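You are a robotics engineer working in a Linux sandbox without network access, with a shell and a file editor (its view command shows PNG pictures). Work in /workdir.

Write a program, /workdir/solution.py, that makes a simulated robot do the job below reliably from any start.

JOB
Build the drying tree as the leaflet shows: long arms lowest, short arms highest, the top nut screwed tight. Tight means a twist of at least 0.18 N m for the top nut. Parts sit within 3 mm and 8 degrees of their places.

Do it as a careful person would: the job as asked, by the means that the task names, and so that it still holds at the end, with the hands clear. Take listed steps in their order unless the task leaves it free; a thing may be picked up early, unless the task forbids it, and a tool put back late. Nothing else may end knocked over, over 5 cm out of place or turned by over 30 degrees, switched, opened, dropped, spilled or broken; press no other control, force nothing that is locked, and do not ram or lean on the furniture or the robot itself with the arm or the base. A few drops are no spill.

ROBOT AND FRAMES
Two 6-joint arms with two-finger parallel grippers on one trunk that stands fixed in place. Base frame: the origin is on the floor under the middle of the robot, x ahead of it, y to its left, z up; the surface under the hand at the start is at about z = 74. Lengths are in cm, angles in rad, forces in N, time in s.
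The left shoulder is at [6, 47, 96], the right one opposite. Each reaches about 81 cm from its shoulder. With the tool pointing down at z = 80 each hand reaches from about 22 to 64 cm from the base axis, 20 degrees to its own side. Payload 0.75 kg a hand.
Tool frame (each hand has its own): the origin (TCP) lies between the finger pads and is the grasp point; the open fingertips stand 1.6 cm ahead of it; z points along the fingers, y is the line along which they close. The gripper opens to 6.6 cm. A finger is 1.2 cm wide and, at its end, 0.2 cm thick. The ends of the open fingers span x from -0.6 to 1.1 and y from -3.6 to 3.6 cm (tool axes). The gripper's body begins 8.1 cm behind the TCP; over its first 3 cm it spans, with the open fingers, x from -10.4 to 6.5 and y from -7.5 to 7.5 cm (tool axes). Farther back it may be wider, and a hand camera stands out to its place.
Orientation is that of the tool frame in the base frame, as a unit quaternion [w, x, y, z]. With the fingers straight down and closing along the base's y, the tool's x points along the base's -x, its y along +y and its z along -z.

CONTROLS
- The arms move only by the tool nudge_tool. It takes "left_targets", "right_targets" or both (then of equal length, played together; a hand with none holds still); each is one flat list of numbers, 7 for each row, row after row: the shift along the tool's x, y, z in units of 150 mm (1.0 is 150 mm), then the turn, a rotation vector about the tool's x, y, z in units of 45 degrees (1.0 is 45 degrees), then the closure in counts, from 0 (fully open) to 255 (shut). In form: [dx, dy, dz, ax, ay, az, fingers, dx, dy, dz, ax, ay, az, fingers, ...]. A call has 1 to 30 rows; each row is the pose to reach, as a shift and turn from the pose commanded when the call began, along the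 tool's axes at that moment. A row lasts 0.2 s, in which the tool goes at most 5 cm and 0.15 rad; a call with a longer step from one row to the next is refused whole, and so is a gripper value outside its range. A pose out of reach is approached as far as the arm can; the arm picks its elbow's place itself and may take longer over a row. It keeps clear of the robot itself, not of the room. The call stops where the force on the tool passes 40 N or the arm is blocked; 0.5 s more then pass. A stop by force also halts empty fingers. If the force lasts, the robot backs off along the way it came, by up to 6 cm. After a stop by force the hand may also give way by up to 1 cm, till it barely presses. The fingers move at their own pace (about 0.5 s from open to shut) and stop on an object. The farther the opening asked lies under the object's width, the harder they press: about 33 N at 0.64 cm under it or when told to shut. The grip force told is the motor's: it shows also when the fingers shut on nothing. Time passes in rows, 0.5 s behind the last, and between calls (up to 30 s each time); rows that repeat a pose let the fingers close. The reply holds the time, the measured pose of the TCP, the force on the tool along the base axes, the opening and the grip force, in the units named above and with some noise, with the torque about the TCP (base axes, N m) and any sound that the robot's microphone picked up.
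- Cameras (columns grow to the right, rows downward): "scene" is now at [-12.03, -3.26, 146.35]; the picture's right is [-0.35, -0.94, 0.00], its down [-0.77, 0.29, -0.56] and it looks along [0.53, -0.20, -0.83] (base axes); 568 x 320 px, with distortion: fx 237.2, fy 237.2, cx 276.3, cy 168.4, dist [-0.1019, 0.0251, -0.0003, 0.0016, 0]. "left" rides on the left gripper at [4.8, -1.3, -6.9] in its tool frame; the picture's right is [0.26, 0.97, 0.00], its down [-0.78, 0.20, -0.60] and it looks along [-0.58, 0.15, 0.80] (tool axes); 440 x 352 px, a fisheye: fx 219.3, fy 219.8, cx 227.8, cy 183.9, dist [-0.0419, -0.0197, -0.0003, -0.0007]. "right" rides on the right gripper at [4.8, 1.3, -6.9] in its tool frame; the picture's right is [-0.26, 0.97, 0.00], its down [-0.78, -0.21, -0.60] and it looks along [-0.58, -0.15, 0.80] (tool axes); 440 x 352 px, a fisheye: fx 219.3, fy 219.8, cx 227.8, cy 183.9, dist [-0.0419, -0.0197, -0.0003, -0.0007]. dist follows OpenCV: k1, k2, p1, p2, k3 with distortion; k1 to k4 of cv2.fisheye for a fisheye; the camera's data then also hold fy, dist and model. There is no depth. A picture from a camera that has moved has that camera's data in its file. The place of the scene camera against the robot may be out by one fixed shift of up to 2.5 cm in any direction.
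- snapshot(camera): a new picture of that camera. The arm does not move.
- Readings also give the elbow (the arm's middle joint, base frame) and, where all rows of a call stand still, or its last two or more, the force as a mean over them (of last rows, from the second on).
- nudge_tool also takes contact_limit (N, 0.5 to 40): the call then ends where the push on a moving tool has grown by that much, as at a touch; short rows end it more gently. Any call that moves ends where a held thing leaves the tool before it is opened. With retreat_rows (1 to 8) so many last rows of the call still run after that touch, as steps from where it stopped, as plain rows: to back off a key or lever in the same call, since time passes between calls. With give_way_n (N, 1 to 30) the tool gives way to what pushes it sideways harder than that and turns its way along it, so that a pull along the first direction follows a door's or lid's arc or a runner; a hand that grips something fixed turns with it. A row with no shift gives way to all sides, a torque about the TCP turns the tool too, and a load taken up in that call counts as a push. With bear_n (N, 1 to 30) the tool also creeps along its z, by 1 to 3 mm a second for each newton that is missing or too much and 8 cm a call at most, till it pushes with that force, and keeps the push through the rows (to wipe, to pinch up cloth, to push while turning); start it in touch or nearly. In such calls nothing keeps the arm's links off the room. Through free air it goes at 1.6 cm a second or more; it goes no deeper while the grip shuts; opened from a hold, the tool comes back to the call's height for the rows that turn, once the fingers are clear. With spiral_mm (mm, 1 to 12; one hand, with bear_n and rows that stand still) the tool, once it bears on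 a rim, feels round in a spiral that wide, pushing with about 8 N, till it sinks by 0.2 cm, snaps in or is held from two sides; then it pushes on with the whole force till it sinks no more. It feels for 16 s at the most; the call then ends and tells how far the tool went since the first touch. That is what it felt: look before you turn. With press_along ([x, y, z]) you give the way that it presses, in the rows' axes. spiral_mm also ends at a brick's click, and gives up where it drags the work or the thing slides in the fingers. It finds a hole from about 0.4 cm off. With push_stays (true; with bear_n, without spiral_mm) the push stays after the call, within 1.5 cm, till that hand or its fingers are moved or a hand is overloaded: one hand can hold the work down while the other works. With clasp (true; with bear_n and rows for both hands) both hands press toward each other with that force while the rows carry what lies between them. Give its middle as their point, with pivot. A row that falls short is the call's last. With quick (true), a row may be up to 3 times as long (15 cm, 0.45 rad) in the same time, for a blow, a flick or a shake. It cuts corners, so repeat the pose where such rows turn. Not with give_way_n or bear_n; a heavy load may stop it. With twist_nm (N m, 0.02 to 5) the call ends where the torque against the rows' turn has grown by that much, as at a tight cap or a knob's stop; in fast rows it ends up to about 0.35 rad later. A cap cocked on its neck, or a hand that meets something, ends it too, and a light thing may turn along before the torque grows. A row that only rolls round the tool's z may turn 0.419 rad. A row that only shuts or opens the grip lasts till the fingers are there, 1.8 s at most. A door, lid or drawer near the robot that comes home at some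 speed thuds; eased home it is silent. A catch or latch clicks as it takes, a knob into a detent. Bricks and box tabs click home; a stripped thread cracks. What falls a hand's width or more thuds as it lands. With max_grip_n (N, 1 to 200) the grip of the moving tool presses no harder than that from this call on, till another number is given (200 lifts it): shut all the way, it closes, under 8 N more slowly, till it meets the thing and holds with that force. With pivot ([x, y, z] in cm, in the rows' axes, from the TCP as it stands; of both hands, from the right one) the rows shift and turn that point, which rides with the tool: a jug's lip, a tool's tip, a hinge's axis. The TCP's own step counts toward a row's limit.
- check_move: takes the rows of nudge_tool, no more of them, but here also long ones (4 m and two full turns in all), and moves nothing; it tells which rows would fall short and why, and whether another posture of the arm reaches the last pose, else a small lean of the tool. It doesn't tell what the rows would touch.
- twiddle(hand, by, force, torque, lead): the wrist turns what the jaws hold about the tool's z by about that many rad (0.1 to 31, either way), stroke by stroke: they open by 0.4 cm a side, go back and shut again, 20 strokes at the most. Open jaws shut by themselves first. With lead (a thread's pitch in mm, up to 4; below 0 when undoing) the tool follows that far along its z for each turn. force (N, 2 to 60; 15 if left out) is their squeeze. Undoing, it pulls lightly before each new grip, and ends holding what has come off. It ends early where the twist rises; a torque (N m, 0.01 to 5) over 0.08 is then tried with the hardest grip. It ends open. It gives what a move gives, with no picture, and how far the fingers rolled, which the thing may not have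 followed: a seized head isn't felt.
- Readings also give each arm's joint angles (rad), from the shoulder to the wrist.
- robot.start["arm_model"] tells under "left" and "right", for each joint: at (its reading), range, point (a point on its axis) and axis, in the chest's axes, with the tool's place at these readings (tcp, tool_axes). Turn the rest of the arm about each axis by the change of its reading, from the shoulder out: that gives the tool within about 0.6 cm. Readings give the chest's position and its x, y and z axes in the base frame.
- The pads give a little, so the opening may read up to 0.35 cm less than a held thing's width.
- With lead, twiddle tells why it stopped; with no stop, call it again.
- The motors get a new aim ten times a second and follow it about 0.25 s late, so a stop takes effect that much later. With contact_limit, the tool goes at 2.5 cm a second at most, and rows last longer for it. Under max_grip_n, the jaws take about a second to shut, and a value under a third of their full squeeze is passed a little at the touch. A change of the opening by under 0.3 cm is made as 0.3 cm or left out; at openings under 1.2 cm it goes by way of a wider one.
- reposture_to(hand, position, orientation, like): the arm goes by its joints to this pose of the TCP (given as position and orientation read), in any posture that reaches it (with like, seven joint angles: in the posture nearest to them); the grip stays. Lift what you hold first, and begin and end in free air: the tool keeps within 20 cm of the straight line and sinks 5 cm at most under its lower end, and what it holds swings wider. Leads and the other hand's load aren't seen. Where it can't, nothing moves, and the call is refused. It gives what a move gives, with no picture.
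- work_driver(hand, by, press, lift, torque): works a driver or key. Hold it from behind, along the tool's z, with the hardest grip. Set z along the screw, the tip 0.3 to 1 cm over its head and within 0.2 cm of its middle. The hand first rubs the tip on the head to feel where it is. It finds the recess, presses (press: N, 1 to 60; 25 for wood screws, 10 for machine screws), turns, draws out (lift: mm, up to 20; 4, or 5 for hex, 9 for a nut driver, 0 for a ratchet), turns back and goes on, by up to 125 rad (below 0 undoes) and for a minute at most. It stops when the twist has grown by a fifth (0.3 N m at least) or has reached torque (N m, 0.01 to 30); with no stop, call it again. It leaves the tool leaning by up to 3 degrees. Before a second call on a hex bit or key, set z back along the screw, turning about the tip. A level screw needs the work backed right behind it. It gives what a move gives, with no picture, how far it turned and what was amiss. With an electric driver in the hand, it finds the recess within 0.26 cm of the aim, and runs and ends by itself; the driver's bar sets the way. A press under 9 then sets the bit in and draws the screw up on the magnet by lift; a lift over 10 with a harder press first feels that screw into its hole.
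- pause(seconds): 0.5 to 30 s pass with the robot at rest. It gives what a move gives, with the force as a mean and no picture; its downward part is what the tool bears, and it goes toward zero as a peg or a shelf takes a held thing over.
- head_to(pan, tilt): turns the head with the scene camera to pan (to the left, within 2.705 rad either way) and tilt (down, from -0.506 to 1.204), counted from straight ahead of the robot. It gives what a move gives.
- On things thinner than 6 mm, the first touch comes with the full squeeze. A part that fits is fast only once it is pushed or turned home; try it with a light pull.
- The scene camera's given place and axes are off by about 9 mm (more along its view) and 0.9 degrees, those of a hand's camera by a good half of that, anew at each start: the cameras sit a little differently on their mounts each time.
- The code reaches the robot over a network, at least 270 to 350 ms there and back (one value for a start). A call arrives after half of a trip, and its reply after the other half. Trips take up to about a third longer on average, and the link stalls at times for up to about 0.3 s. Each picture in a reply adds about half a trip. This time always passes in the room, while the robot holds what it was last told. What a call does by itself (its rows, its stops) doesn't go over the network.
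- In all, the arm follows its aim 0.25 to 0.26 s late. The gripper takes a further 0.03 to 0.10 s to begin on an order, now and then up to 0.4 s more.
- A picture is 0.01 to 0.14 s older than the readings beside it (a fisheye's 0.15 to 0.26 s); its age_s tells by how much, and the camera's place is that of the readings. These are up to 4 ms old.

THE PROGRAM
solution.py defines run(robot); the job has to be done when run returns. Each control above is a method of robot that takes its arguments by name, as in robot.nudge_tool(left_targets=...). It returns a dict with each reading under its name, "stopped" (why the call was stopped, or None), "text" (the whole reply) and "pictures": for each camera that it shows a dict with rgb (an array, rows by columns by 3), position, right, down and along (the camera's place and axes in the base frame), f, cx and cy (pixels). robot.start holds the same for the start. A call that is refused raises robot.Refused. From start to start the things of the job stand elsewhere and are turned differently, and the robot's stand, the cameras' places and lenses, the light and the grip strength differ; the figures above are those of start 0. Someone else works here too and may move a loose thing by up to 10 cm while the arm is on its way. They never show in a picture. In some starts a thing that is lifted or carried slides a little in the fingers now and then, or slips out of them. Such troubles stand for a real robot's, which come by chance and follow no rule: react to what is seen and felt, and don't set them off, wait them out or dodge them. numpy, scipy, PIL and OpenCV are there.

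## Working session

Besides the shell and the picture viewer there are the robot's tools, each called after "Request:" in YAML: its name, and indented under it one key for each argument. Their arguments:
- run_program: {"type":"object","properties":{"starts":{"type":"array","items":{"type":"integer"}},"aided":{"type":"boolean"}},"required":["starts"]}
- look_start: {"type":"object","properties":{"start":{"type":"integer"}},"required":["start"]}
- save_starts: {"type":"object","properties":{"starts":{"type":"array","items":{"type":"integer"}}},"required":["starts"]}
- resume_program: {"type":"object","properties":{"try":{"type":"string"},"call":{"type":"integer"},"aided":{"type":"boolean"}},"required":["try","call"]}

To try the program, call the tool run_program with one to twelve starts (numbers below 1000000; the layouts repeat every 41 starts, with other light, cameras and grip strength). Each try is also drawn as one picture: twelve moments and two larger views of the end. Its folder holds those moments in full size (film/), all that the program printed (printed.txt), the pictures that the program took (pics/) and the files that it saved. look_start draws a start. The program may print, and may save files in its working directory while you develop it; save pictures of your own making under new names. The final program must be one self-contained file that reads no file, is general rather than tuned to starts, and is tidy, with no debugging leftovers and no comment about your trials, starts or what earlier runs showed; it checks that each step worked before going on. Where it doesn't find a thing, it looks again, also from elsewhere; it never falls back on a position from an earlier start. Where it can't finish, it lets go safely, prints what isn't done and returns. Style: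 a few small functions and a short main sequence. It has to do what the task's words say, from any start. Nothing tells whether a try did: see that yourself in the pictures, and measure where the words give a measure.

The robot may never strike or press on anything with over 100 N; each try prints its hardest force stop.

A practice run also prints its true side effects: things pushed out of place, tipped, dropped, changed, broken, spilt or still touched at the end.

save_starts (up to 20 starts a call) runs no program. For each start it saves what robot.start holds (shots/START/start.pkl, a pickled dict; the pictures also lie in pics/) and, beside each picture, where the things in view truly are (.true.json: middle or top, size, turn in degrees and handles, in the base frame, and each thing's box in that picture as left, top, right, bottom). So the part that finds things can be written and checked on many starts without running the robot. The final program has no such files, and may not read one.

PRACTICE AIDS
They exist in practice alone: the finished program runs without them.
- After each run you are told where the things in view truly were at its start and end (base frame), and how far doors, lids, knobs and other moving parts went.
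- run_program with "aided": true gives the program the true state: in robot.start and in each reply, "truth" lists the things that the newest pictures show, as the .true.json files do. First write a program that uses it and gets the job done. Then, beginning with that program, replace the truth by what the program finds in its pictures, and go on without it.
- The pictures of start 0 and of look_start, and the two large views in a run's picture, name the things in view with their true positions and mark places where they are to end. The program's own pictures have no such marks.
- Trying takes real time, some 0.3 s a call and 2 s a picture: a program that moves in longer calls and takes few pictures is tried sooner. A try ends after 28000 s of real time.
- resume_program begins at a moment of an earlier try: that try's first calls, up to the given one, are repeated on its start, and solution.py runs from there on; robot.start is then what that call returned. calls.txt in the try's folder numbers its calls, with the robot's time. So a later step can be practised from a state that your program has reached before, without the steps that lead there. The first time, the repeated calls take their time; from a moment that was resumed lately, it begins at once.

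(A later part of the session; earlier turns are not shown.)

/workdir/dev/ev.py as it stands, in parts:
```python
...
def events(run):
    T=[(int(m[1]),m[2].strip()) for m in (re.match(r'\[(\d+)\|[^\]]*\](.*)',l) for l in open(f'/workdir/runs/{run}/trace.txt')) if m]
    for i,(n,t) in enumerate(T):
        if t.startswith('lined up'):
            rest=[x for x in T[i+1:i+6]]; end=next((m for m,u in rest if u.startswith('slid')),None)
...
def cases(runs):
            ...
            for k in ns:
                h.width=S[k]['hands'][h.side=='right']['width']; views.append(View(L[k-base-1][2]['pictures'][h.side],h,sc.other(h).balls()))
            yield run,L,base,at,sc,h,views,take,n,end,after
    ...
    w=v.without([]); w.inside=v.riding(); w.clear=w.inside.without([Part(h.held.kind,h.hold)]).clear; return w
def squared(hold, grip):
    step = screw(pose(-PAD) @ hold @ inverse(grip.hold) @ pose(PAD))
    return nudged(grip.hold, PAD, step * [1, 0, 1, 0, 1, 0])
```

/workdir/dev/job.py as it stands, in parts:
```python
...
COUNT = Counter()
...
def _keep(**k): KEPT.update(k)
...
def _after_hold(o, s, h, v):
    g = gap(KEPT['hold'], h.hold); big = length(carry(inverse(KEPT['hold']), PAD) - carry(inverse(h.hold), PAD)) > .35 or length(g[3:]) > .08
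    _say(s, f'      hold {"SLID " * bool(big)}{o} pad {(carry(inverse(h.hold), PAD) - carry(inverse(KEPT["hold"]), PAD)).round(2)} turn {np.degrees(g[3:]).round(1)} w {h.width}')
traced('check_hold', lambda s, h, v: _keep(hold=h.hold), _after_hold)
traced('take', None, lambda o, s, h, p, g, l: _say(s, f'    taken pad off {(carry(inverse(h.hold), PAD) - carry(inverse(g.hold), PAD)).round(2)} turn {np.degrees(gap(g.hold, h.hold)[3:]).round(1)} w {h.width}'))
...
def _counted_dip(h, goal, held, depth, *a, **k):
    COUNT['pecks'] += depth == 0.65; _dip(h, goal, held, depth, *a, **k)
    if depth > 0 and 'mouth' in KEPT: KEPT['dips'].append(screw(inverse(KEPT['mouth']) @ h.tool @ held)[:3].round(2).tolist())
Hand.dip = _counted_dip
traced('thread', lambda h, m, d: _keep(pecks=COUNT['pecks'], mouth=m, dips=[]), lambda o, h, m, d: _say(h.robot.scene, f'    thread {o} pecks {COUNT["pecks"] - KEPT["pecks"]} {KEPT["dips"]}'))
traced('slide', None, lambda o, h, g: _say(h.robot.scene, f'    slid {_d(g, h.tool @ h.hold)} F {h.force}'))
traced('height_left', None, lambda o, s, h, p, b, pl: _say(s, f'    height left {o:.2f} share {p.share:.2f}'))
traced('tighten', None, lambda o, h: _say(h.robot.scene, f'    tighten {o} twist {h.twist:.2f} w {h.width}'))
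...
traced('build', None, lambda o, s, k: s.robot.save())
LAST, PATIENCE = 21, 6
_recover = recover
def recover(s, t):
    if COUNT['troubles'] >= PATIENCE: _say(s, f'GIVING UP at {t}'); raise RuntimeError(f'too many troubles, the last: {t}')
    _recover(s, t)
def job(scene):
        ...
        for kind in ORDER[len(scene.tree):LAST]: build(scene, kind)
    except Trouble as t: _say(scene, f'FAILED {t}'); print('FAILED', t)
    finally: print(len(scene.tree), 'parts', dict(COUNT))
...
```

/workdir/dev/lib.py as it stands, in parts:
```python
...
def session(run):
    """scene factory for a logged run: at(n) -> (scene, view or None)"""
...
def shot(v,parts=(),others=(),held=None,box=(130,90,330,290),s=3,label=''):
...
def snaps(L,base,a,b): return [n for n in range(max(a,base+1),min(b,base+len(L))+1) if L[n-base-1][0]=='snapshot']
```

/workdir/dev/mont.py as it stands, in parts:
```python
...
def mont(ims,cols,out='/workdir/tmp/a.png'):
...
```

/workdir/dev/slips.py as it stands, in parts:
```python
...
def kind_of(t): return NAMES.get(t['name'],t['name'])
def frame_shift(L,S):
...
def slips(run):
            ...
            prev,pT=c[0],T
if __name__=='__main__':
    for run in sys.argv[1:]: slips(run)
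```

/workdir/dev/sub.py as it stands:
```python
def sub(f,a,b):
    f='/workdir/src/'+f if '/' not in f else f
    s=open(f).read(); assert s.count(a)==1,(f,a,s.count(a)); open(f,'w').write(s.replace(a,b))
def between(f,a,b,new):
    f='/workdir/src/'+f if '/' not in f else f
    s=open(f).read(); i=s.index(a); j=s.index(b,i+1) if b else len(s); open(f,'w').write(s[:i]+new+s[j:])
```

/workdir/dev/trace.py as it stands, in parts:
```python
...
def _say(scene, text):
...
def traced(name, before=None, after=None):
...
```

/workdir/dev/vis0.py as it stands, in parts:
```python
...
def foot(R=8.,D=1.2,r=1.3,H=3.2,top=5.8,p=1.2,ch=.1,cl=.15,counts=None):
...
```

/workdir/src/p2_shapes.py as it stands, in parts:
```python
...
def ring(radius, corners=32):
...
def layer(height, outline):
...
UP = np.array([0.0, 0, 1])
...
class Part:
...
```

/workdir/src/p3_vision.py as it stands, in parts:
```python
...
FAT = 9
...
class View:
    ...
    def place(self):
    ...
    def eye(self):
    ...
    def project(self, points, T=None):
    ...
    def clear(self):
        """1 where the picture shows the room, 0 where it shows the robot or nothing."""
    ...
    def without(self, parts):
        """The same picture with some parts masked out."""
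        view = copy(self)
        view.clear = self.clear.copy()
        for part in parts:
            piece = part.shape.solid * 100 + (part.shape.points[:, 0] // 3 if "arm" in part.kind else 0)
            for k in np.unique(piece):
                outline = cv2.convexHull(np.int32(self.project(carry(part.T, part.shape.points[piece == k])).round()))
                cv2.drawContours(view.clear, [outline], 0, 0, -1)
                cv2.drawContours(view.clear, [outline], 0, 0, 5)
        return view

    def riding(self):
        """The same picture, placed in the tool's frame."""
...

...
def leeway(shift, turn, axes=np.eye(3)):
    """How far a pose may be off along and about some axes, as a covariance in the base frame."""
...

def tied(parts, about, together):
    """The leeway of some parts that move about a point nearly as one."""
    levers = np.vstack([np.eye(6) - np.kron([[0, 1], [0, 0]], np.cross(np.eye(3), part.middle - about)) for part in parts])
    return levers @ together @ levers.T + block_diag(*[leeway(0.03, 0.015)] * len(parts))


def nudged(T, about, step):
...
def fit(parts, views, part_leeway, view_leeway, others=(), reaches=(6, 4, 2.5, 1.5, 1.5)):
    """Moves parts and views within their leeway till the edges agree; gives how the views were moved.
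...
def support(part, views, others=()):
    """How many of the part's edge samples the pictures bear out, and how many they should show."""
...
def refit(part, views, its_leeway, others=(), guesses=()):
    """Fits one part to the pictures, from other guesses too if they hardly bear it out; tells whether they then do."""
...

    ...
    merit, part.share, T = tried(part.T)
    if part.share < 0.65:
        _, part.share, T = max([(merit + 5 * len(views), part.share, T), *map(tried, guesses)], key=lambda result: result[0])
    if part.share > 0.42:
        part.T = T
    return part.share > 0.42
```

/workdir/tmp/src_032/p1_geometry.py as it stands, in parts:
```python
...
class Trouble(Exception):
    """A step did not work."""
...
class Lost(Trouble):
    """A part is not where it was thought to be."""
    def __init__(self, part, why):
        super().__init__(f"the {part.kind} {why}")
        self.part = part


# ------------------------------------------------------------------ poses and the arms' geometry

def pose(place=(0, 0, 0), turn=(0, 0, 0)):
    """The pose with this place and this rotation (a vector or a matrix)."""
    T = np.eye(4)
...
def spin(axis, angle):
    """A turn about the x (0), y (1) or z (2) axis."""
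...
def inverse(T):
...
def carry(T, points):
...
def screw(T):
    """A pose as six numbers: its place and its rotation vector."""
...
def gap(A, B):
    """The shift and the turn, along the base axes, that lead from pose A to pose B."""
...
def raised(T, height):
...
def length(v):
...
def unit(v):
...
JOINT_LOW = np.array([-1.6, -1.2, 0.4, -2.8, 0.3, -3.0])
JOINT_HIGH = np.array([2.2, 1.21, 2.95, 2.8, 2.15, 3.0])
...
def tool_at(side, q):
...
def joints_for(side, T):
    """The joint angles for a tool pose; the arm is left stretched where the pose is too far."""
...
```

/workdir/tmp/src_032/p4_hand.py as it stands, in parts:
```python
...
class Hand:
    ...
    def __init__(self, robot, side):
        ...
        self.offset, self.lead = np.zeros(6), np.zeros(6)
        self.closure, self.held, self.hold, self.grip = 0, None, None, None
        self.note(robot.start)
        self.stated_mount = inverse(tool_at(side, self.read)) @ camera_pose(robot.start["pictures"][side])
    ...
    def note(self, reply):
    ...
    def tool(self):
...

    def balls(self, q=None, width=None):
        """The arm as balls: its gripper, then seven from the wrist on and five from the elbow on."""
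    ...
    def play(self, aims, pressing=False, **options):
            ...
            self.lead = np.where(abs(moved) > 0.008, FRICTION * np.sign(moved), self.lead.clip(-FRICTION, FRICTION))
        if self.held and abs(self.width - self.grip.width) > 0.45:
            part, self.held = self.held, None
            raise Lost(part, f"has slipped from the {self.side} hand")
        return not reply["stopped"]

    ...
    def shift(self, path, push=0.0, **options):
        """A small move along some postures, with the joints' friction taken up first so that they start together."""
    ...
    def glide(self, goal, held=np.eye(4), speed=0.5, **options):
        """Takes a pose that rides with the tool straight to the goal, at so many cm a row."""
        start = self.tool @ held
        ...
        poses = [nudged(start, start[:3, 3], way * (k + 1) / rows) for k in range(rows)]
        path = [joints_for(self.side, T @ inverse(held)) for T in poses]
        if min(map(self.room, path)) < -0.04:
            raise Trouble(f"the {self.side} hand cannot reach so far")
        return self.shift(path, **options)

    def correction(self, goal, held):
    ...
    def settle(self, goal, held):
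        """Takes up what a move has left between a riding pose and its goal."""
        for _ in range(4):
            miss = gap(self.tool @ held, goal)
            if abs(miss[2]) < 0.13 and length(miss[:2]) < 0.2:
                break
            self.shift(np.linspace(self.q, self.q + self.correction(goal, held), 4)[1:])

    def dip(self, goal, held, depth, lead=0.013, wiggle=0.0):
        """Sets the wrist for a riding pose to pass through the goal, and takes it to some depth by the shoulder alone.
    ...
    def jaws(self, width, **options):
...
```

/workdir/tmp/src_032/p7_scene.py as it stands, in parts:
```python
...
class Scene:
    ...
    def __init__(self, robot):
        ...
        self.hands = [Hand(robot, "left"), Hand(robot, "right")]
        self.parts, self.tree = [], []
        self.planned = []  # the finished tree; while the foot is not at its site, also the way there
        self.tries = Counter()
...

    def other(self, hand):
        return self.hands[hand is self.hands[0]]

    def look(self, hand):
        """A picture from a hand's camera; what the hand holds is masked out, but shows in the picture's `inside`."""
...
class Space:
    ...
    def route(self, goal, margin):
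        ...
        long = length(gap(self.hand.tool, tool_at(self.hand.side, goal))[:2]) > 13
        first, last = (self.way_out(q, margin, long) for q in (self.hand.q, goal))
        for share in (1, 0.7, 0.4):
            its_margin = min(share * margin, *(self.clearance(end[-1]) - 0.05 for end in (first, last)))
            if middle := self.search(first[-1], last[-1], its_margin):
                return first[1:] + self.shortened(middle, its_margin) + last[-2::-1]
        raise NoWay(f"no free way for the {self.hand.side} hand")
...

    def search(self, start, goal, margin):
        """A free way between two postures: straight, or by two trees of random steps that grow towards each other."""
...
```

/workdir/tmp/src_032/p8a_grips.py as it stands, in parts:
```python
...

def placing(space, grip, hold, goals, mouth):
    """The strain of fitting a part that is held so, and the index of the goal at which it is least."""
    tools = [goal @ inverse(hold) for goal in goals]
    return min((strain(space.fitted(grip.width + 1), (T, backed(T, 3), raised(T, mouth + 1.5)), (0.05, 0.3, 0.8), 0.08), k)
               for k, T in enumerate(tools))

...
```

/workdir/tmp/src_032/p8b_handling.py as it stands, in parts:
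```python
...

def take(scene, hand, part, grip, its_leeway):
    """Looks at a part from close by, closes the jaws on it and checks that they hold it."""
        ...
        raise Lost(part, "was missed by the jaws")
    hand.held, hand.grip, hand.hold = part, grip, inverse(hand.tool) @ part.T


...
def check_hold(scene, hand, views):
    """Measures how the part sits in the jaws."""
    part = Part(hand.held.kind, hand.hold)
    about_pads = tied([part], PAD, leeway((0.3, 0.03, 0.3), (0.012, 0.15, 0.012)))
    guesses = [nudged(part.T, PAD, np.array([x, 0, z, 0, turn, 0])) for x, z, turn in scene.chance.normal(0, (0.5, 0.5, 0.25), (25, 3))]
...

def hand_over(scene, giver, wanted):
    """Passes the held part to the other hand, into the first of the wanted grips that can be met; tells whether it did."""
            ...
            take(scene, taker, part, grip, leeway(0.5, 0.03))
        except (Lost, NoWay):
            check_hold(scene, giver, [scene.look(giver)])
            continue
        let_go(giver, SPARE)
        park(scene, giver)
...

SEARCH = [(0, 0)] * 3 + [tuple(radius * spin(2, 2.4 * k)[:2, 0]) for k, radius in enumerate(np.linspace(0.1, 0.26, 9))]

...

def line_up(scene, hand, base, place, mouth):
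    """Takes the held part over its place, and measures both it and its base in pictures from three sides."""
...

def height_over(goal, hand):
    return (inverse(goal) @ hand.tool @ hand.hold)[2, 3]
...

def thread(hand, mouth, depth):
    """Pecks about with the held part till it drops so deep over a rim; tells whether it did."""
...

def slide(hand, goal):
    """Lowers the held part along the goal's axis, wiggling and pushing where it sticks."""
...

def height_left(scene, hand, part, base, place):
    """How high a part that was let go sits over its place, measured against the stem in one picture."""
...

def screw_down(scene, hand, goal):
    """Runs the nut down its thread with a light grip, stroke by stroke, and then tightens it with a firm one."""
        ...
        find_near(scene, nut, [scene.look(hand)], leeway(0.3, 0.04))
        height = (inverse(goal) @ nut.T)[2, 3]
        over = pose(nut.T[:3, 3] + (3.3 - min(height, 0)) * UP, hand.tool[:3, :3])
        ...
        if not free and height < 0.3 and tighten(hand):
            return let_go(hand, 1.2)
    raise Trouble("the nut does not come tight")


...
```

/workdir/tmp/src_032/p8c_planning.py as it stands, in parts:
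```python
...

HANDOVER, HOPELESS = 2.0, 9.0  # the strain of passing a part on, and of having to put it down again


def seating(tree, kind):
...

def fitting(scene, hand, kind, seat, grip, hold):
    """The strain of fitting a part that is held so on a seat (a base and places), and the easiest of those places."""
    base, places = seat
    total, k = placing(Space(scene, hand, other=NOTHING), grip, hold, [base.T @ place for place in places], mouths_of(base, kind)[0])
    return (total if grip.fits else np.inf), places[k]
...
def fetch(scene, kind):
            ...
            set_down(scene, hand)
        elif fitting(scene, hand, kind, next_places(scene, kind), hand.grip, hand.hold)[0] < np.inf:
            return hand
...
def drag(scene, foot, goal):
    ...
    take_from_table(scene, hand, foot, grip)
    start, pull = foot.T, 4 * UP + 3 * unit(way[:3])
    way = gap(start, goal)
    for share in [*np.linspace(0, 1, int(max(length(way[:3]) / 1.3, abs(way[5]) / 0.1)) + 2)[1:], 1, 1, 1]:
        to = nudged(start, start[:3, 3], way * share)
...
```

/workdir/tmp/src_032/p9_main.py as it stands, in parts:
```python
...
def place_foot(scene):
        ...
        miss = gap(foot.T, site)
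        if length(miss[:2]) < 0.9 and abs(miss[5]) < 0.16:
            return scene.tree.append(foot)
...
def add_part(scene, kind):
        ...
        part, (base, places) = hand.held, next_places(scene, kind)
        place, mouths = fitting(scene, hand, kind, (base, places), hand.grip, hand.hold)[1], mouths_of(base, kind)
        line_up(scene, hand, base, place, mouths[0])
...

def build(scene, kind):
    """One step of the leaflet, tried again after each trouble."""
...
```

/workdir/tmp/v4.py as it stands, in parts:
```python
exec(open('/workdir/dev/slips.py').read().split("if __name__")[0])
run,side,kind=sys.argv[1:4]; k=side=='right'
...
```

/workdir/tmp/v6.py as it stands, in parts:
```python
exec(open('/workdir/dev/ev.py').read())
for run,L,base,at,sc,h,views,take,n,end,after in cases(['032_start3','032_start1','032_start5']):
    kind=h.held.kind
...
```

```bash
cd /workdir
cat > tmp/e.py <<'E'
exec(open('/workdir/dev/sub.py').read())
# ---- the dish's hole is a window
sub('p3_vision.py','''        """The same picture with some parts masked out."""
        view = copy(self)
        view.clear = self.clear.copy()
        for part in parts:
            piece = part.shape.solid * 100 + (part.shape.points[:, 0] // 3 if "arm" in part.kind else 0)
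            for k in np.unique(piece):
                outline = cv2.convexHull(np.int32(self.project(carry(part.T, part.shape.points[piece == k])).round()))
                cv2.drawContours(view.clear, [outline], 0, 0, -1)
                cv2.drawContours(view.clear, [outline], 0, 0, 5)
        return view
''','''        """The same picture with some parts masked out; the dish's hole can be seen through."""
        def patch(part, *pieces):
            mask = np.zeros(self.clear.shape, np.uint8)
            for points in pieces:
                cv2.fillConvexPoly(mask, cv2.convexHull(np.int32(self.project(carry(part.T, points)).round())), 1)
            return mask

        view, hidden = copy(self), np.zeros(self.clear.shape, np.uint8)
        for part in parts:
            piece = part.shape.solid * 100 + (part.shape.points[:, 0] // 3 if "arm" in part.kind else 0)
            window = part.kind == "dish" and patch(part, layer(0, ring(1.35))) & patch(part, layer(1.7, ring(1.35)))
            hidden |= patch(part, *(part.shape.points[piece == k] for k in np.unique(piece))) > window
        view.clear = self.clear * (1 - cv2.dilate(hidden, np.ones((5, 5))))
        return view
''')
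E
python3 tmp/e.py && cat > tmp/v7.py <<'E'
exec(open('/workdir/dev/ev.py').read())
exec(open('/workdir/dev/slips.py').read().split('\n',2)[2].split('if __name__')[0])
ims=[]
for run in ('032_start0','032_start3','032_start4','032_start5','032_start6','032_start1'):
    L,S,base,at=session(run); F=frame_shift(L,S)
    T=[(int(m[1]),m[2].strip()) for m in (re.match(r'\[(\d+)\|[^\]]*\](.*)',l) for l in open(f'/workdir/runs/{run}/trace.txt')) if m]
    ns=[n-4 for n,t in T if 'the foot is not' in t and 'line_up' in t][:3]+[n-5 for n,t in T if t.startswith('lined up')][:run[-1] in '135']
    for n in ns:
        n=snaps(L,base,n-1,n+3)[0]; sc,v=at(n); h=v.hand
        p=Part('dish',squared(h.hold,h.grip)); fit([p],[v.inside],[tied([p],PAD,leeway((.3,.03,.3),(.008,.15,.008)))],[],(),(9,6,4,2.5,1.5,1.5))
        v.clear=v.inside.without([p]).clear; foot=sc.tree[0]; T0=foot.T
        fit([foot],[v],[tied([foot],foot.T[:3,3]+3*UP,leeway((.6,.6,.15),(.003,.003,.03)))],[],(),(12,9,6,4,2.5,1.5,1.5))
        tr={kind_of(t):t for t in L[n-base-1][2]['truth']}
        true=np.subtract(tr['foot']['centre'],tr['dish']['centre']); est=foot.middle-carry(h.tool@p.T,p.shape.middle); old=carry(T0,foot.shape.middle)-carry(h.tool@p.T,p.shape.middle)
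        print(run[-1],n,h.side,'err',est-true,'old',old-true,np.round(support(foot,[v]),0))
        u,w=np.int32(v.project(carry(foot.T,(0,0,4)))); ims.append(shot(v,[foot],[],p,(u-36,w-36,u+36,w+36),3,n))
mont(ims,6)
E
python3 tmp/v7.py
```

```text
0 211 left err [ 0.08 -0.44 -0.25] old [ 0.13  0.05 -0.24] [10. 26.]
0 274 left err [ 0.1  -0.47 -0.3 ] old [ 0.1  -0.05 -0.29] [ 7. 21.]
0 336 left err [ 0.17 -0.68 -0.22] old [ 0.11  0.03 -0.21] [ 4. 19.]
3 262 left err [ 0.03 -0.12 -0.24] old [ 0.11  0.14 -0.25] [32. 80.]
3 319 left err [ 0.05 -0.04 -0.32] old [ 0.14  0.21 -0.33] [32. 84.]
3 383 right err [-0.06  0.05 -0.16] old [ 0.18 -0.05 -0.18] [19. 72.]
3 624 left err [-0.02 -0.06 -0.29] old [ 0.09  0.14 -0.3 ] [42. 94.]
4 218 left err [-0.05 -0.03 -0.08] old [-0.05 -0.14 -0.07] [ 0. 12.]
4 281 left err [-0.08 -0.1  -0.19] old [-0.08 -0.1  -0.19] [0. 4.]
4 339 left err [ 0.02 -0.03 -0.12] old [-0.04 -0.12 -0.12] [ 2. 12.]
5 128 left err [ 1.29 -0.2   0.06] old [0.   0.37 0.08] [ 9. 11.]
5 187 left err [ 0.14 -0.04  0.1 ] old [0.03 0.36 0.11] [ 5. 22.]
6 138 left err [ 0.28 -0.34  0.3 ] old [-0.17  0.05  0.31] [ 3. 18.]
6 198 left err [ 0.09 -0.08  0.31] old [-0.14  0.06  0.32] [ 4. 17.]
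6 259 left err [ 0.21 -0.24  0.33] old [-0.1   0.04  0.34] [ 3. 18.]
1 147 left err [ 0.1  -0.29 -0.29] old [-0.09  0.15 -0.29] [ 1. 13.]
```

View /workdir/tmp/a.png

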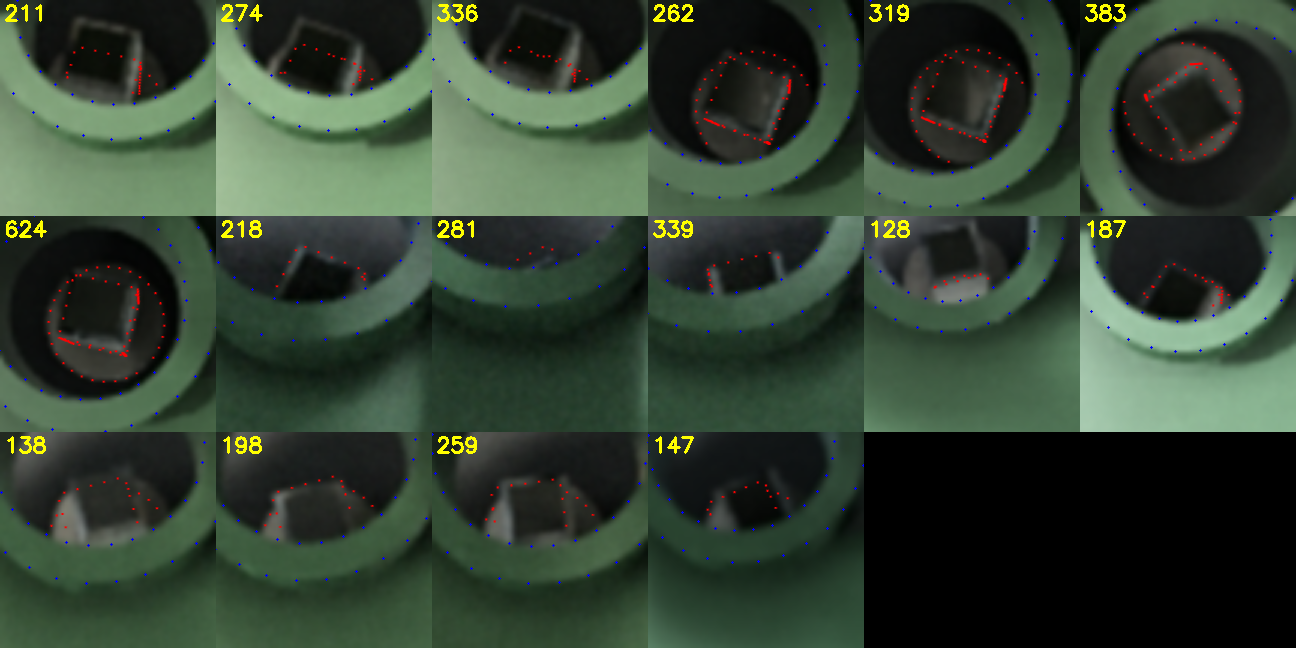

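```bash
cd /workdir && cat > tmp/e.py <<'E'
exec(open('/workdir/dev/sub.py').read())
between('p3_vision.py','''        """The same picture with some parts masked out;''','    def riding','''        """The same picture with some parts masked out."""
        view = copy(self)
        view.clear = self.clear.copy()
        for part in parts:
            piece = part.shape.solid * 100 + (part.shape.points[:, 0] // 3 if "arm" in part.kind else 0)
            for k in np.unique(piece):
                outline = cv2.convexHull(np.int32(self.project(carry(part.T, part.shape.points[piece == k])).round()))
                cv2.drawContours(view.clear, [outline], 0, 0, -1)
                cv2.drawContours(view.clear, [outline], 0, 0, 5)
        return view

''')
sub('p3_vision.py','''FAT = 9
''','')
sub('p3_vision.py','+ FAT)','+ 9)')
sub('p3_vision.py','''    if part.share < 0.65:
        _, part.share, T = max([(merit + 5 * len(views), part.share, T), *map(tried, guesses)], key=lambda result: result[0])
''','''    if part.share < 0.65:
        rivals = [result for result in map(tried, guesses) if result[1] > part.share + 0.12]
        _, part.share, T = max([(merit + 8 * len(views), part.share, T), *rivals], key=lambda result: result[0])
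''')
sub('p1_geometry.py','''        self.part = part

''','''        self.part = part


class Dropped(Lost):
    """A part has left the jaws."""

''')
# ---- hand
sub('p4_hand.py','''        self.closure, self.held, self.hold, self.grip = 0, None, None, None
''','''        self.closure, self.held, self.hold, self.grip, self.fellow = 0, None, None, None, None
''')
sub('p4_hand.py','''        if self.held and abs(self.width - self.grip.width) > 0.45:
            part, self.held = self.held, None
            raise Lost(part, f"has slipped from the {self.side} hand")
''','''        self.fellow.note(reply)
        for hand in (self, self.fellow):
            if hand.held and abs(hand.width - hand.grip.width) > 0.45:
                part, hand.held = hand.held, None
                raise Dropped(part, f"has slipped from the {hand.side} hand")
''')
sub('p4_hand.py','''    def balls(self, q=None''','''    def reachable(self, q):
        return np.clip(q - self.offset, JOINT_LOW, JOINT_HIGH) + self.offset

    def balls(self, q=None''')
sub('p4_hand.py','''        """Takes a pose that rides with the tool straight to the goal, at so many cm a row."""''','''        """Takes a pose that rides with the tool straight to the goal, at so many cm a row, as far as the arm reaches."""''')
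sub('p4_hand.py','''        path = [joints_for(self.side, T @ inverse(held)) for T in poses]
        if min(map(self.room, path)) < -0.04:
            raise Trouble(f"the {self.side} hand cannot reach so far")
        return self.shift(path, **options)
''','''        return self.shift([self.reachable(joints_for(self.side, T @ inverse(held))) for T in poses], **options)
''')
sub('p4_hand.py','''        for _ in range(4):
            miss = gap(self.tool @ held, goal)
            if abs(miss[2]) < 0.13 and length(miss[:2]) < 0.2:
                break
''','''        for leave in np.linspace(0.13, 0.34, 8):
            miss = gap(self.tool @ held, goal)
            if abs(miss[2]) < leave and length(miss[:2]) < leave + 0.07:
                break
''')
# ---- scene
sub('p7_scene.py','''        self.parts, self.tree = [], []
''','''        self.hands[0].fellow, self.hands[1].fellow = self.hands[::-1]
        self.parts, self.tree = [], []
''')
sub('p7_scene.py','''    def other(self, hand):
        return self.hands[hand is self.hands[0]]

''','')
import re,glob
for f in glob.glob('/workdir/src/p*.py'):
    s=open(f).read(); t=re.sub(r'(?:scene|self)\.other\((\w+)\)',r'\1.fellow',s)
    if t!=s: open(f,'w').write(t)
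sub('p7_scene.py','''        first, last = (self.way_out(q, margin, long) for q in (self.hand.q, goal))
        for share in (1, 0.7, 0.4):
            its_margin = min(share * margin, *(self.clearance(end[-1]) - 0.05 for end in (first, last)))
            if middle := self.search(first[-1], last[-1], its_margin):
''','''        first, last = (self.way_out(q, margin, long) for q in (self.hand.reachable(self.hand.q), goal))
        if self.clearance(first[-1]) < 0.1:
            first = self.least_bad_way_out(first[-1])
        for share in (1, 0.7, 0.4):
            its_margin = min(share * margin, *(self.clearance(end[-1]) - 0.05 for end in (first, last)))
            if its_margin > 0 and (middle := self.search(first[-1], last[-1], its_margin)):
''')
sub('p7_scene.py','''    def search(self, start''','''    def least_bad_way_out(self, q):
        """From a posture that seems to touch something, the straight move that frees it best."""
        T = tool_at(self.hand.side, q)
        ends = [self.hand.reachable(joints_for(self.hand.side, pose(far * unit(UP - lean * T[:3, 2] + aside)) @ T))
                for far in (4, 8) for lean in (0, 3) for aside in (0, *np.eye(3)[:2], *-np.eye(3)[:2])]
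        return [q, max(ends, key=lambda end: sum(min(self.clearance(between), 0.5) for between in np.linspace(q, end, 9)))]

    def search(self, start''')
# ---- handling
sub('p8b_handling.py','''    hand.held, hand.grip, hand.hold = part, grip, inverse(hand.tool) @ part.T
''','''    hand.held, hand.grip, hand.hold = part, grip, squared(inverse(hand.tool) @ part.T, grip)
''')
sub('p8b_handling.py','''def take(scene''','''def squared(hold, grip):
    """The pose nearest to a hold in which the part lies flat between the pads."""
    return nudged(grip.hold, PAD, screw(pose(-PAD) @ hold @ inverse(grip.hold) @ pose(PAD)) * [1, 0, 1, 0, 1, 0])


def take(scene''')
between('p8b_handling.py','''    part = Part(hand.held.kind, hand.hold)
    about_pads''','def hand_over','''    part = Part(hand.held.kind, squared(hand.hold, hand.grip))
    about_pads = tied([part], PAD, leeway((0.25, 0.02, 0.25), (0, 0.15, 0)), 0.3)
    guesses = [nudged(part.T, PAD, np.array([x, 0, z, 0, turn, 0])) for x, z, turn in scene.chance.normal(0, (0.5, 0.5, 0.25), (25, 3))]
    seen = refit(part, [view.inside for view in views], about_pads, guesses=guesses)
    hand.hold, hand.held.T = part.T, hand.tool @ part.T
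    return seen


''')
sub('p3_vision.py','def tied(parts, about, together):','def tied(parts, about, together, play=1.0):')
sub('p3_vision.py','[leeway(0.03, 0.015)] * len(parts)','[leeway(0.03 * play, 0.015 * play)] * len(parts)')
sub('p8b_handling.py','''        except (Lost, NoWay):
            check_hold''','''        except (Lost, NoWay):
            if not giver.held:
                raise
            check_hold''')
sub('p8b_handling.py','''SEARCH = [(0, 0)] * 3 + [tuple(radius * spin(2, 2.4 * k)[:2, 0]) for k, radius in enumerate(np.linspace(0.1, 0.26, 9))]''','''SEARCH = [(0, 0)] * 2 + [0.1 * np.sqrt(1 + 0.7 * k) * spin(2, 2.4 * k)[:2, 0] for k in range(30)]''')
between('p8b_handling.py','def line_up','def height_over','''def close_views(scene, hand, seat, first):
    """A picture of the stem round a seat, with two more from a little aside."""
    spots = np.vstack([part.skin for part in stem_at(scene, seat)]) + 0.15 * UP
    spots = spots[(length(spots[:, :2] - seat[:2]) < 3.5) & (spots[:, 2] > seat[2] - 0.3)]
    asides = [pose(step) @ hand.tool for step in scene.chance.uniform((-5, -5, -1), (5, 5, 3), (600, 3))]
    return [first] + look_over(scene, hand, spots, 2, asides, [first], margin=1.1, apart=3)


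def measure_stem(scene, hand, base, place, views):
    """Corrects the tree's pose by some pictures of the stem round a place."""
    seat = (base.T @ place)[:3, 3]
    group = stem_at(scene, seat)
    trial, others = [Part(part.kind, part.T) for part in group], [part for part in scene.parts if part not in (hand.held, *group)]
    fit(trial, views, [tied(trial, seat, leeway((0.6, 0.6, 0.3), (0.025, 0.025, 0.05)))], [leeway(0.02, 0.002)] * len(views),
        others + trial, (12, 9, 6, 4, 2.5, 1.5, 1.5))
    good, seen = np.sum([support(part, views, others + trial) for part in trial], axis=0)
    if good < 0.4 * max(seen, 60):
        raise Lost(base, "is not where it was seen")
    moved = pose((trial[group.index(base)].T @ place)[:3, 3] - seat)
    for part in scene.tree:
        part.T = trial[group.index(part)].T if part in group else moved @ part.T


def line_up(scene, hand, base, place, mouth):
    """Takes the held part over its place, and measures it and, unless it is the dish and hides all, its base."""
    travel(scene, hand, joints_for(hand.side, raised(base.T @ place @ inverse(hand.hold), mouth + 1.5)))
    view = scene.look(hand)
    check_hold(scene, hand, [view])
    if hand.held.kind != "dish":
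        view.clear = view.inside.without([Part(hand.held.kind, hand.hold)]).clear
        views = close_views(scene, hand, (base.T @ place)[:3, 3], view)
        measure_stem(scene, hand, base, place, views)
        check_hold(scene, hand, views[-2:])
    travel(scene, hand, joints_for(hand.side, raised(base.T @ place @ inverse(hand.hold), mouth + 1.2)), 0.6)


''')
between('p8b_handling.py','def thread','def slide','''def thread(hand, mouth):
    """Pecks about with the held part till it drops over a rim; tells whether it did."""
    depth, pecks = {"nut": (0.38, 12), "dish": (0.62, 32)}.get(hand.held.kind, (0.62, 12))
    hand.glide(mouth @ pose((0, 0, 0.5)), hand.hold, speed=0.3)
    touch = 0.0
    for aside in SEARCH[:pecks]:
        aim = mouth @ pose((*aside, touch))
        rise(hand, mouth, aim, touch + 0.3)
        hand.dip(aim, hand.hold, 0.65, wiggle=0.04)
        if height_over(mouth, hand) < min(touch, 0) - 0.3:
            hand.dip(mouth @ pose(screw(inverse(mouth) @ hand.tool @ hand.hold)[:3]), hand.hold, 0.45, wiggle=0.04)
            if height_over(mouth, hand) < -depth:
                return length(gap(mouth, hand.held.T)[:2]) < 0.7
        touch = np.clip(height_over(mouth, hand), -0.3, 0.3)
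    return False


''')
between('p8b_handling.py','def height_left','def screw_down','''def height_left(scene, part, base, place, views):
    """How high a part that was let go sits over its place, measured against the stem."""
    seat = (base.T @ place)[:3, 3]
    group = stem_at(scene, seat)
    others = [other for other in scene.parts if other not in (part, *group)]

    def tried(height):
        trial = [Part(part.kind, base.T @ place @ pose((0, 0, height))), *(Part(other.kind, other.T) for other in group)]
        together = tied(trial, seat, leeway(0.3, 0.03))
        together[:6, :6] += tied(trial[:1], seat, leeway((0.01, 0.01, 0.3), 0.03))
        fit(trial, views, [together], [leeway(0.02, 0.002)] * len(views), others + trial, (9, 6, 4, 2.5, 1.5, 1.5))
        good, seen = np.transpose([support(thing, views, others + trial) for thing in trial])
        return ((good - 0.35 * seen).sum() - 4 * (height > 0) * len(views), good[0] / max(seen[0], 40), trial[0].T,
                inverse(trial[1 + group.index(base)].T @ place))

    _, part.share, part.T, back = max(map(tried, (0, 0.6, 1.4, 2.4)), key=lambda result: result[0])
    return (back @ part.T)[2, 3]


def push_home(scene, hand, base, place):
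    """Slides the held part down to its place and lets go; if it is seen to sit higher, it is taken again. Tells whether it is home."""
    part = hand.held
    for _ in range(2):
        slide(hand, base.T @ place)
        let_go(hand)
        view = scene.look(hand)
        height = height_left(scene, part, base, place, [view])
        if abs(height) > 0.17 or part.share < 0.55:
            height = height_left(scene, part, base, place, close_views(scene, hand, (base.T @ place)[:3, 3], view))
        if part.share < 0.4 or height < -0.4:
            raise Lost(part, "has not stayed on the tree")
        if height < 0.24:
            return True
        take(scene, hand, part, hand.grip, leeway(0.15, 0.02))
    return False


''')
sub('p8b_handling.py','''            return let_go(hand, 1.2)
''','''            let_go(hand, 1.2)
            return True
''')
open('/workdir/src/p8b_handling.py','a').write('''

def put_on(scene, hand, base, place):
    """Fits the held part and tells whether that worked; if it is still in the hand, it is lifted clear again."""
    mouths, fasten = mouths_of(base, hand.held.kind), screw_down if hand.held.kind == "nut" else push_home
    line_up(scene, hand, base, place, mouths[0])
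    try:
        return all(thread(hand, base.T @ place @ pose((0, 0, mouth))) for mouth in mouths) and fasten(scene, hand, base, place)
    finally:
        if hand.held:
            hand.glide(raised(hand.held.T, mouths[0] + 1.3 - height_over(base.T @ place, hand)), hand.hold, speed=0.3)
''')
sub('p8b_handling.py','def screw_down(scene, hand, goal):','def screw_down(scene, hand, base, place):')
sub('p8b_handling.py','height = (inverse(goal) @ nut.T)[2, 3]','height = (inverse(base.T @ place) @ nut.T)[2, 3]')
between('p9_main.py','''        place, mouths = fitting(''','def build','''        place = fitting(scene, hand, kind, (base, places), hand.grip, hand.hold, SLACK)[1]
        if put_on(scene, hand, base, place):
            part.T = base.T @ place
            return scene.tree.append(part)
    raise Trouble(f"the {kind} does not go onto the {base.kind}")


def recover(scene, trouble):
    """Empties the hands and looks at how things stand now."""
    if isinstance(trouble, Dropped) and trouble.part in scene.loose:
        scene.parts.remove(trouble.part)
    while scene.holder:
        set_down(scene, scene.holder)
    look_again(scene, trouble.part.middle if isinstance(trouble, Lost) else None)


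''')
sub('p8a_grips.py','def placing(space, grip, hold, goals, mouth):','def placing(space, grip, hold, goals, mouth, slack):')
sub('p8a_grips.py','''    tools = [goal @ inverse(hold) for goal in goals]
    return min((strain(space.fitted(grip.width + 1), (T, backed(T, 3), raised(T, mouth + 1.5)), (0.05, 0.3, 0.8), 0.08), k)
''','''    tools, margins = [goal @ inverse(hold) for goal in goals], np.array([0.05, 0.3, 0.8]) - slack
    return min((strain(space.fitted(grip.width + 1), (T, backed(T, 3), raised(T, mouth + 1.5)), margins, 0.08 - slack / 7), k)
''')
sub('p8c_planning.py','def fitting(scene, hand, kind, seat, grip, hold):','def fitting(scene, hand, kind, seat, grip, hold, slack=0.0):')
sub('p8c_planning.py','''    total, k = placing(Space(scene, hand, other=NOTHING), grip, hold, [base.T @ place for place in places], mouths_of(base, kind)[0])''','''    goals = [base.T @ place for place in places]
    total, k = placing(Space(scene, hand, other=NOTHING), grip, hold, goals, mouths_of(base, kind)[0], slack)''')
sub('p8c_planning.py','hand.grip, hand.hold)[0] < np.inf','hand.grip, hand.hold, SLACK)[0] < np.inf')
sub('p8c_planning.py','''of having to put it down again
''','''of having to put it down again
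SLACK = 0.35  # how much of the planned margins a part's true seat in the jaws may use up
''')
sub('p9_main.py','abs(miss[5]) < 0.16','abs(miss[5]) < 0.19')
sub('p8c_planning.py','''    start, pull = foot.T, 4 * UP + 3 * unit(way[:3])
    way = gap(start, goal)
''','''    start, pull = foot.T, 4 * UP + 3 * unit(way[:3])
    way = gap(start, goal) * [1, 1, 1, 1, 1, 1.6]  # the pads slip on the collar as they turn it
''')
sub('/workdir/dev/job.py',"traced('thread', lambda h, m, d: _keep(pecks=COUNT['pecks'], mouth=m, dips=[]), lambda o, h, m, d:","traced('thread', lambda h, m: _keep(pecks=COUNT['pecks'], mouth=m, dips=[]), lambda o, h, m:")
sub('/workdir/dev/job.py',"lambda o, s, h, p, b, pl: _say(s, f'    height left {o:.2f} share {p.share:.2f}'))","lambda o, s, p, b, pl, v: _say(s, f'    height left {o:.2f} share {p.share:.2f} views {len(v)}'))")
sub('/workdir/dev/job.py',"COUNT['pecks'] += depth == 0.65","COUNT['pecks'] += int(depth == 0.65)")
sub('/workdir/dev/job.py',"raise RuntimeError(f'too many troubles, the last: {t}')","raise Enough(f'too many troubles, the last: {t}')")
sub('/workdir/dev/job.py',"LAST, PATIENCE = 21, 6","LAST, PATIENCE = 21, 6\nclass Enough(Exception): pass")
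sub('/workdir/dev/job.py',"    except Trouble as t: _say","    except Enough as t: return print(t)\n    except Trouble as t: _say")
sub('/workdir/dev/job.py',"turn {np.degrees(g[3:]).round(1)} w {h.width}')\ntraced('check","turn {np.degrees(g[3:]).round(1)} w {h.width}')\ntraced('check")
sub('/workdir/dev/ev.py','sc.other(h)','h.fellow')
between('/workdir/dev/ev.py','def squared',None,'')
E
python3 tmp/e.py && grep -n "\.other(" src/*.py dev/{dry,fake,job,trace,lib,det}.py; cat dev/dry.py dev/fake.py dev/dsum.sh
```

```text
exec(open('/workdir/dev/lib.py').read())
import traceback
from scipy.spatial.transform import Rotation as Rot
exec(open('/workdir/dev/trace.py').read())
class Fake:
    class Refused(Exception): pass
    def __init__(s,run):
        s.start=Stub(run).start; s.r=dict(s.start); s.n=0; s.clock=0; s.T={}; s.floor={'left':0,'right':0}; s.states={}
        for h in ('left','right'):
            w,*v=unit(np.array(s.start[h+'_orientation'],float)); s.T[h]=pose(s.start[h+'_position'],unit(np.array(v))*2*np.arctan2(length(v),w))
    def nudge_tool(s,**k):
        s.n+=1
        for h in ('left','right'):
            if h+'_targets' in k:
                R=np.reshape(k[h+'_targets'],(-1,7)); assert len(R)<=30,len(R); s.clock+=len(R)*.2+1; P=[np.eye(4)]+[unscrew(r[:6]*np.repeat([15,np.pi/4],3)) for r in R]
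                for a,b in zip(P,P[1:]):
                    g=gap(a,b)
                    if length(g[:3])>5 or length(g[3:])>(.419 if length(g[:3])<.01 else .15): raise s.Refused(str(g))
                hand=s.scene.hands[h=='right']; q=joints_for(h,tool_at(h,hand.read+hand.lead)@P[-1]); d=q-hand.read; q=hand.read+d-d.clip(-FRICTION,FRICTION)
                s.T[h]=tool_at(h,q); s.r[h+'_position']=s.T[h][:3,3]; s.r[h+'_orientation']=np.roll(Rot.from_matrix(s.T[h][:3,:3]).as_quat(),1); s.r[h+'_grip_width']=max(s.floor[h],6.6*(1-R[-1,6]/255))
        s.r['stopped']=None; return dict(s.r)
    def snapshot(s,camera):
        s.n+=1; s.clock+=.6; h=s.scene.hands[camera=='right']; T=tool_at(camera,h.read)@h.stated_mount
        return {'pictures':{camera:{**s.start['pictures'][camera],'position':T[:3,3],'right':T[:3,0],'down':T[:3,1],'along':T[:3,2]}}}
find_near=lambda *a:None; check_hold=lambda *a:True; fit=lambda *a:None; support=lambda *a:(100,100); height_left=lambda *a:0; mark=lambda *a:None
look_again=lambda *a:None
def screw_down(scene,hand,goal): let_go(hand)
def slide(hand,goal): hand.glide(goal,hand.hold)
def thread(hand,mouth,depth): hand.glide(mouth,hand.hold); hand.robot.clock+=15; return True
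traced('take',lambda s,h,p,g,l:s.robot.floor.__setitem__(h.side,g.width-.1))
_follow=Hand.follow
def follow(h,path,**k):
    sp=Space(h.robot.scene,h); q0=h.q; c=[sp.clearance(q) for q in np.linspace(q0,path[-1],25)]
    if min(c[1:])<min(0.0,c[0]-.1): print('   !! clearance',np.round(c[0],2),np.round(min(c),2),np.round(c[-1],2),traceback.extract_stack()[-3].name)
    _follow(h,path,**k)
Hand.follow=follow
_route=Space.route
def why(sp,q):
    balls=sp.hand.balls(q,sp.width); load=layer(0.1,carry(tool_at(sp.hand.side,q),sp.load)); B=np.r_[balls[:-3],load]; g=sp.gaps(B); k=g.argmin()
    outer,own=np.r_[balls[:-14],load],np.r_[balls[-9:],BASES]; it=(cdist(outer[:,:3],own[:,:3])-own[:,3]-outer[:,3:]).min()
    return f'q {q} tool {tool_at(sp.hand.side,q)[:3,3]} gap {g[k]:.2f} ball {k}/{len(balls)} {B[k]} bulk {(sp.bulk.distance(B[:,:3])-B[:,3]).min():.2f} other {(cdist(B[:,:3],sp.other[:,:3])-sp.other[:,3]-B[:,3:]).min():.2f} self {it:.2f}'
def route(sp,goal,margin):
    try: return _route(sp,goal,margin)
    except NoWay:
        for q in (sp.hand.q,goal): print('      ',why(sp,q),'out',len(sp.way_out(q,margin,True)))
        pickle.dump((state_of(sp.scene),sp.hand.side,goal,margin),open(f'/workdir/tmp/fail_{RUN}.pkl','wb'))
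        if STOP: sys.exit()
        raise
Space.route=route
import os; STOP=os.environ.get('STOP')
def scene_of(run):
    P,H,V,things=pickle.load(open(f'/workdir/tmp/det_{run}.pkl','rb')); sc=Scene(Fake(run)); sc.robot.scene=sc; sc.parts=[Part(*p) for p in P]; sc.things=things
    for h,d in zip(sc.hands,H): h.offset,h.mount,h.white,h.vivid=d
    return sc
def dry(run):
    global RUN; RUN=run; sc=scene_of(run); print('=====',run)
    try:
        for kind in ORDER: build(sc,kind)
        withdraw(sc); _say(sc,'DONE')
    except Exception: traceback.print_exc(limit=-4,file=sys.stdout); _say(sc,'FAILED')
    return sc
if __name__=='__main__':
    for run in sys.argv[1:]: dry(run)
class Fake:
    """kinematic stand-in for the robot: no pictures change"""
    def __init__(s,run):
        s.start=Stub(run).start; s.r=dict(s.start); s.n=0; s.rows=0; s.T={}
        for h in ('left','right'):
            w,*v=unit(np.array(s.start[h+'_orientation'],float)); s.T[h]=pose(s.start[h+'_position'],unit(np.array(v))*2*np.arctan2(length(v),w))
    def nudge_tool(s,**k):
        from scipy.spatial.transform import Rotation as Rot
        s.n+=1
        for h in ('left','right'):
            if h+'_targets' in k:
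                R=np.reshape(k[h+'_targets'],(-1,7)); assert len(R)<=30,len(R); s.rows+=len(R); P=[np.eye(4)]+[unscrew(r[:6]*np.repeat([15,np.pi/4],3)) for r in R]
                for a,b in zip(P,P[1:]): g=gap(a,b); assert length(g[:3])<=5 and length(g[3:])<=.15,g
                s.T[h]=s.T[h]@P[-1]; s.r[h+'_position']=s.T[h][:3,3]; s.r[h+'_orientation']=np.roll(Rot.from_matrix(s.T[h][:3,:3]).as_quat(),1); s.r[h+'_grip_width']=6.6*(1-R[-1,6]/255)
        s.r['stopped']=None; return dict(s.r)
    def snapshot(s,camera): return s.start
#!/bin/bash
for f in "$@"; do echo "$(basename $f): $(tail -1 $f) takes $(grep -c '  take' $f) hand $(grep -c 'handover True' $f)/$(grep -c 'handover' $f) put $(grep -c '  put' $f) trouble $(grep -c TROUBLE $f) clear $(grep -c '!!' $f) left $(grep -c 'lined up left' $f) $(grep -o 'site.*' $f | head -1)"; grep TROUBLE $f | head -2; done
```

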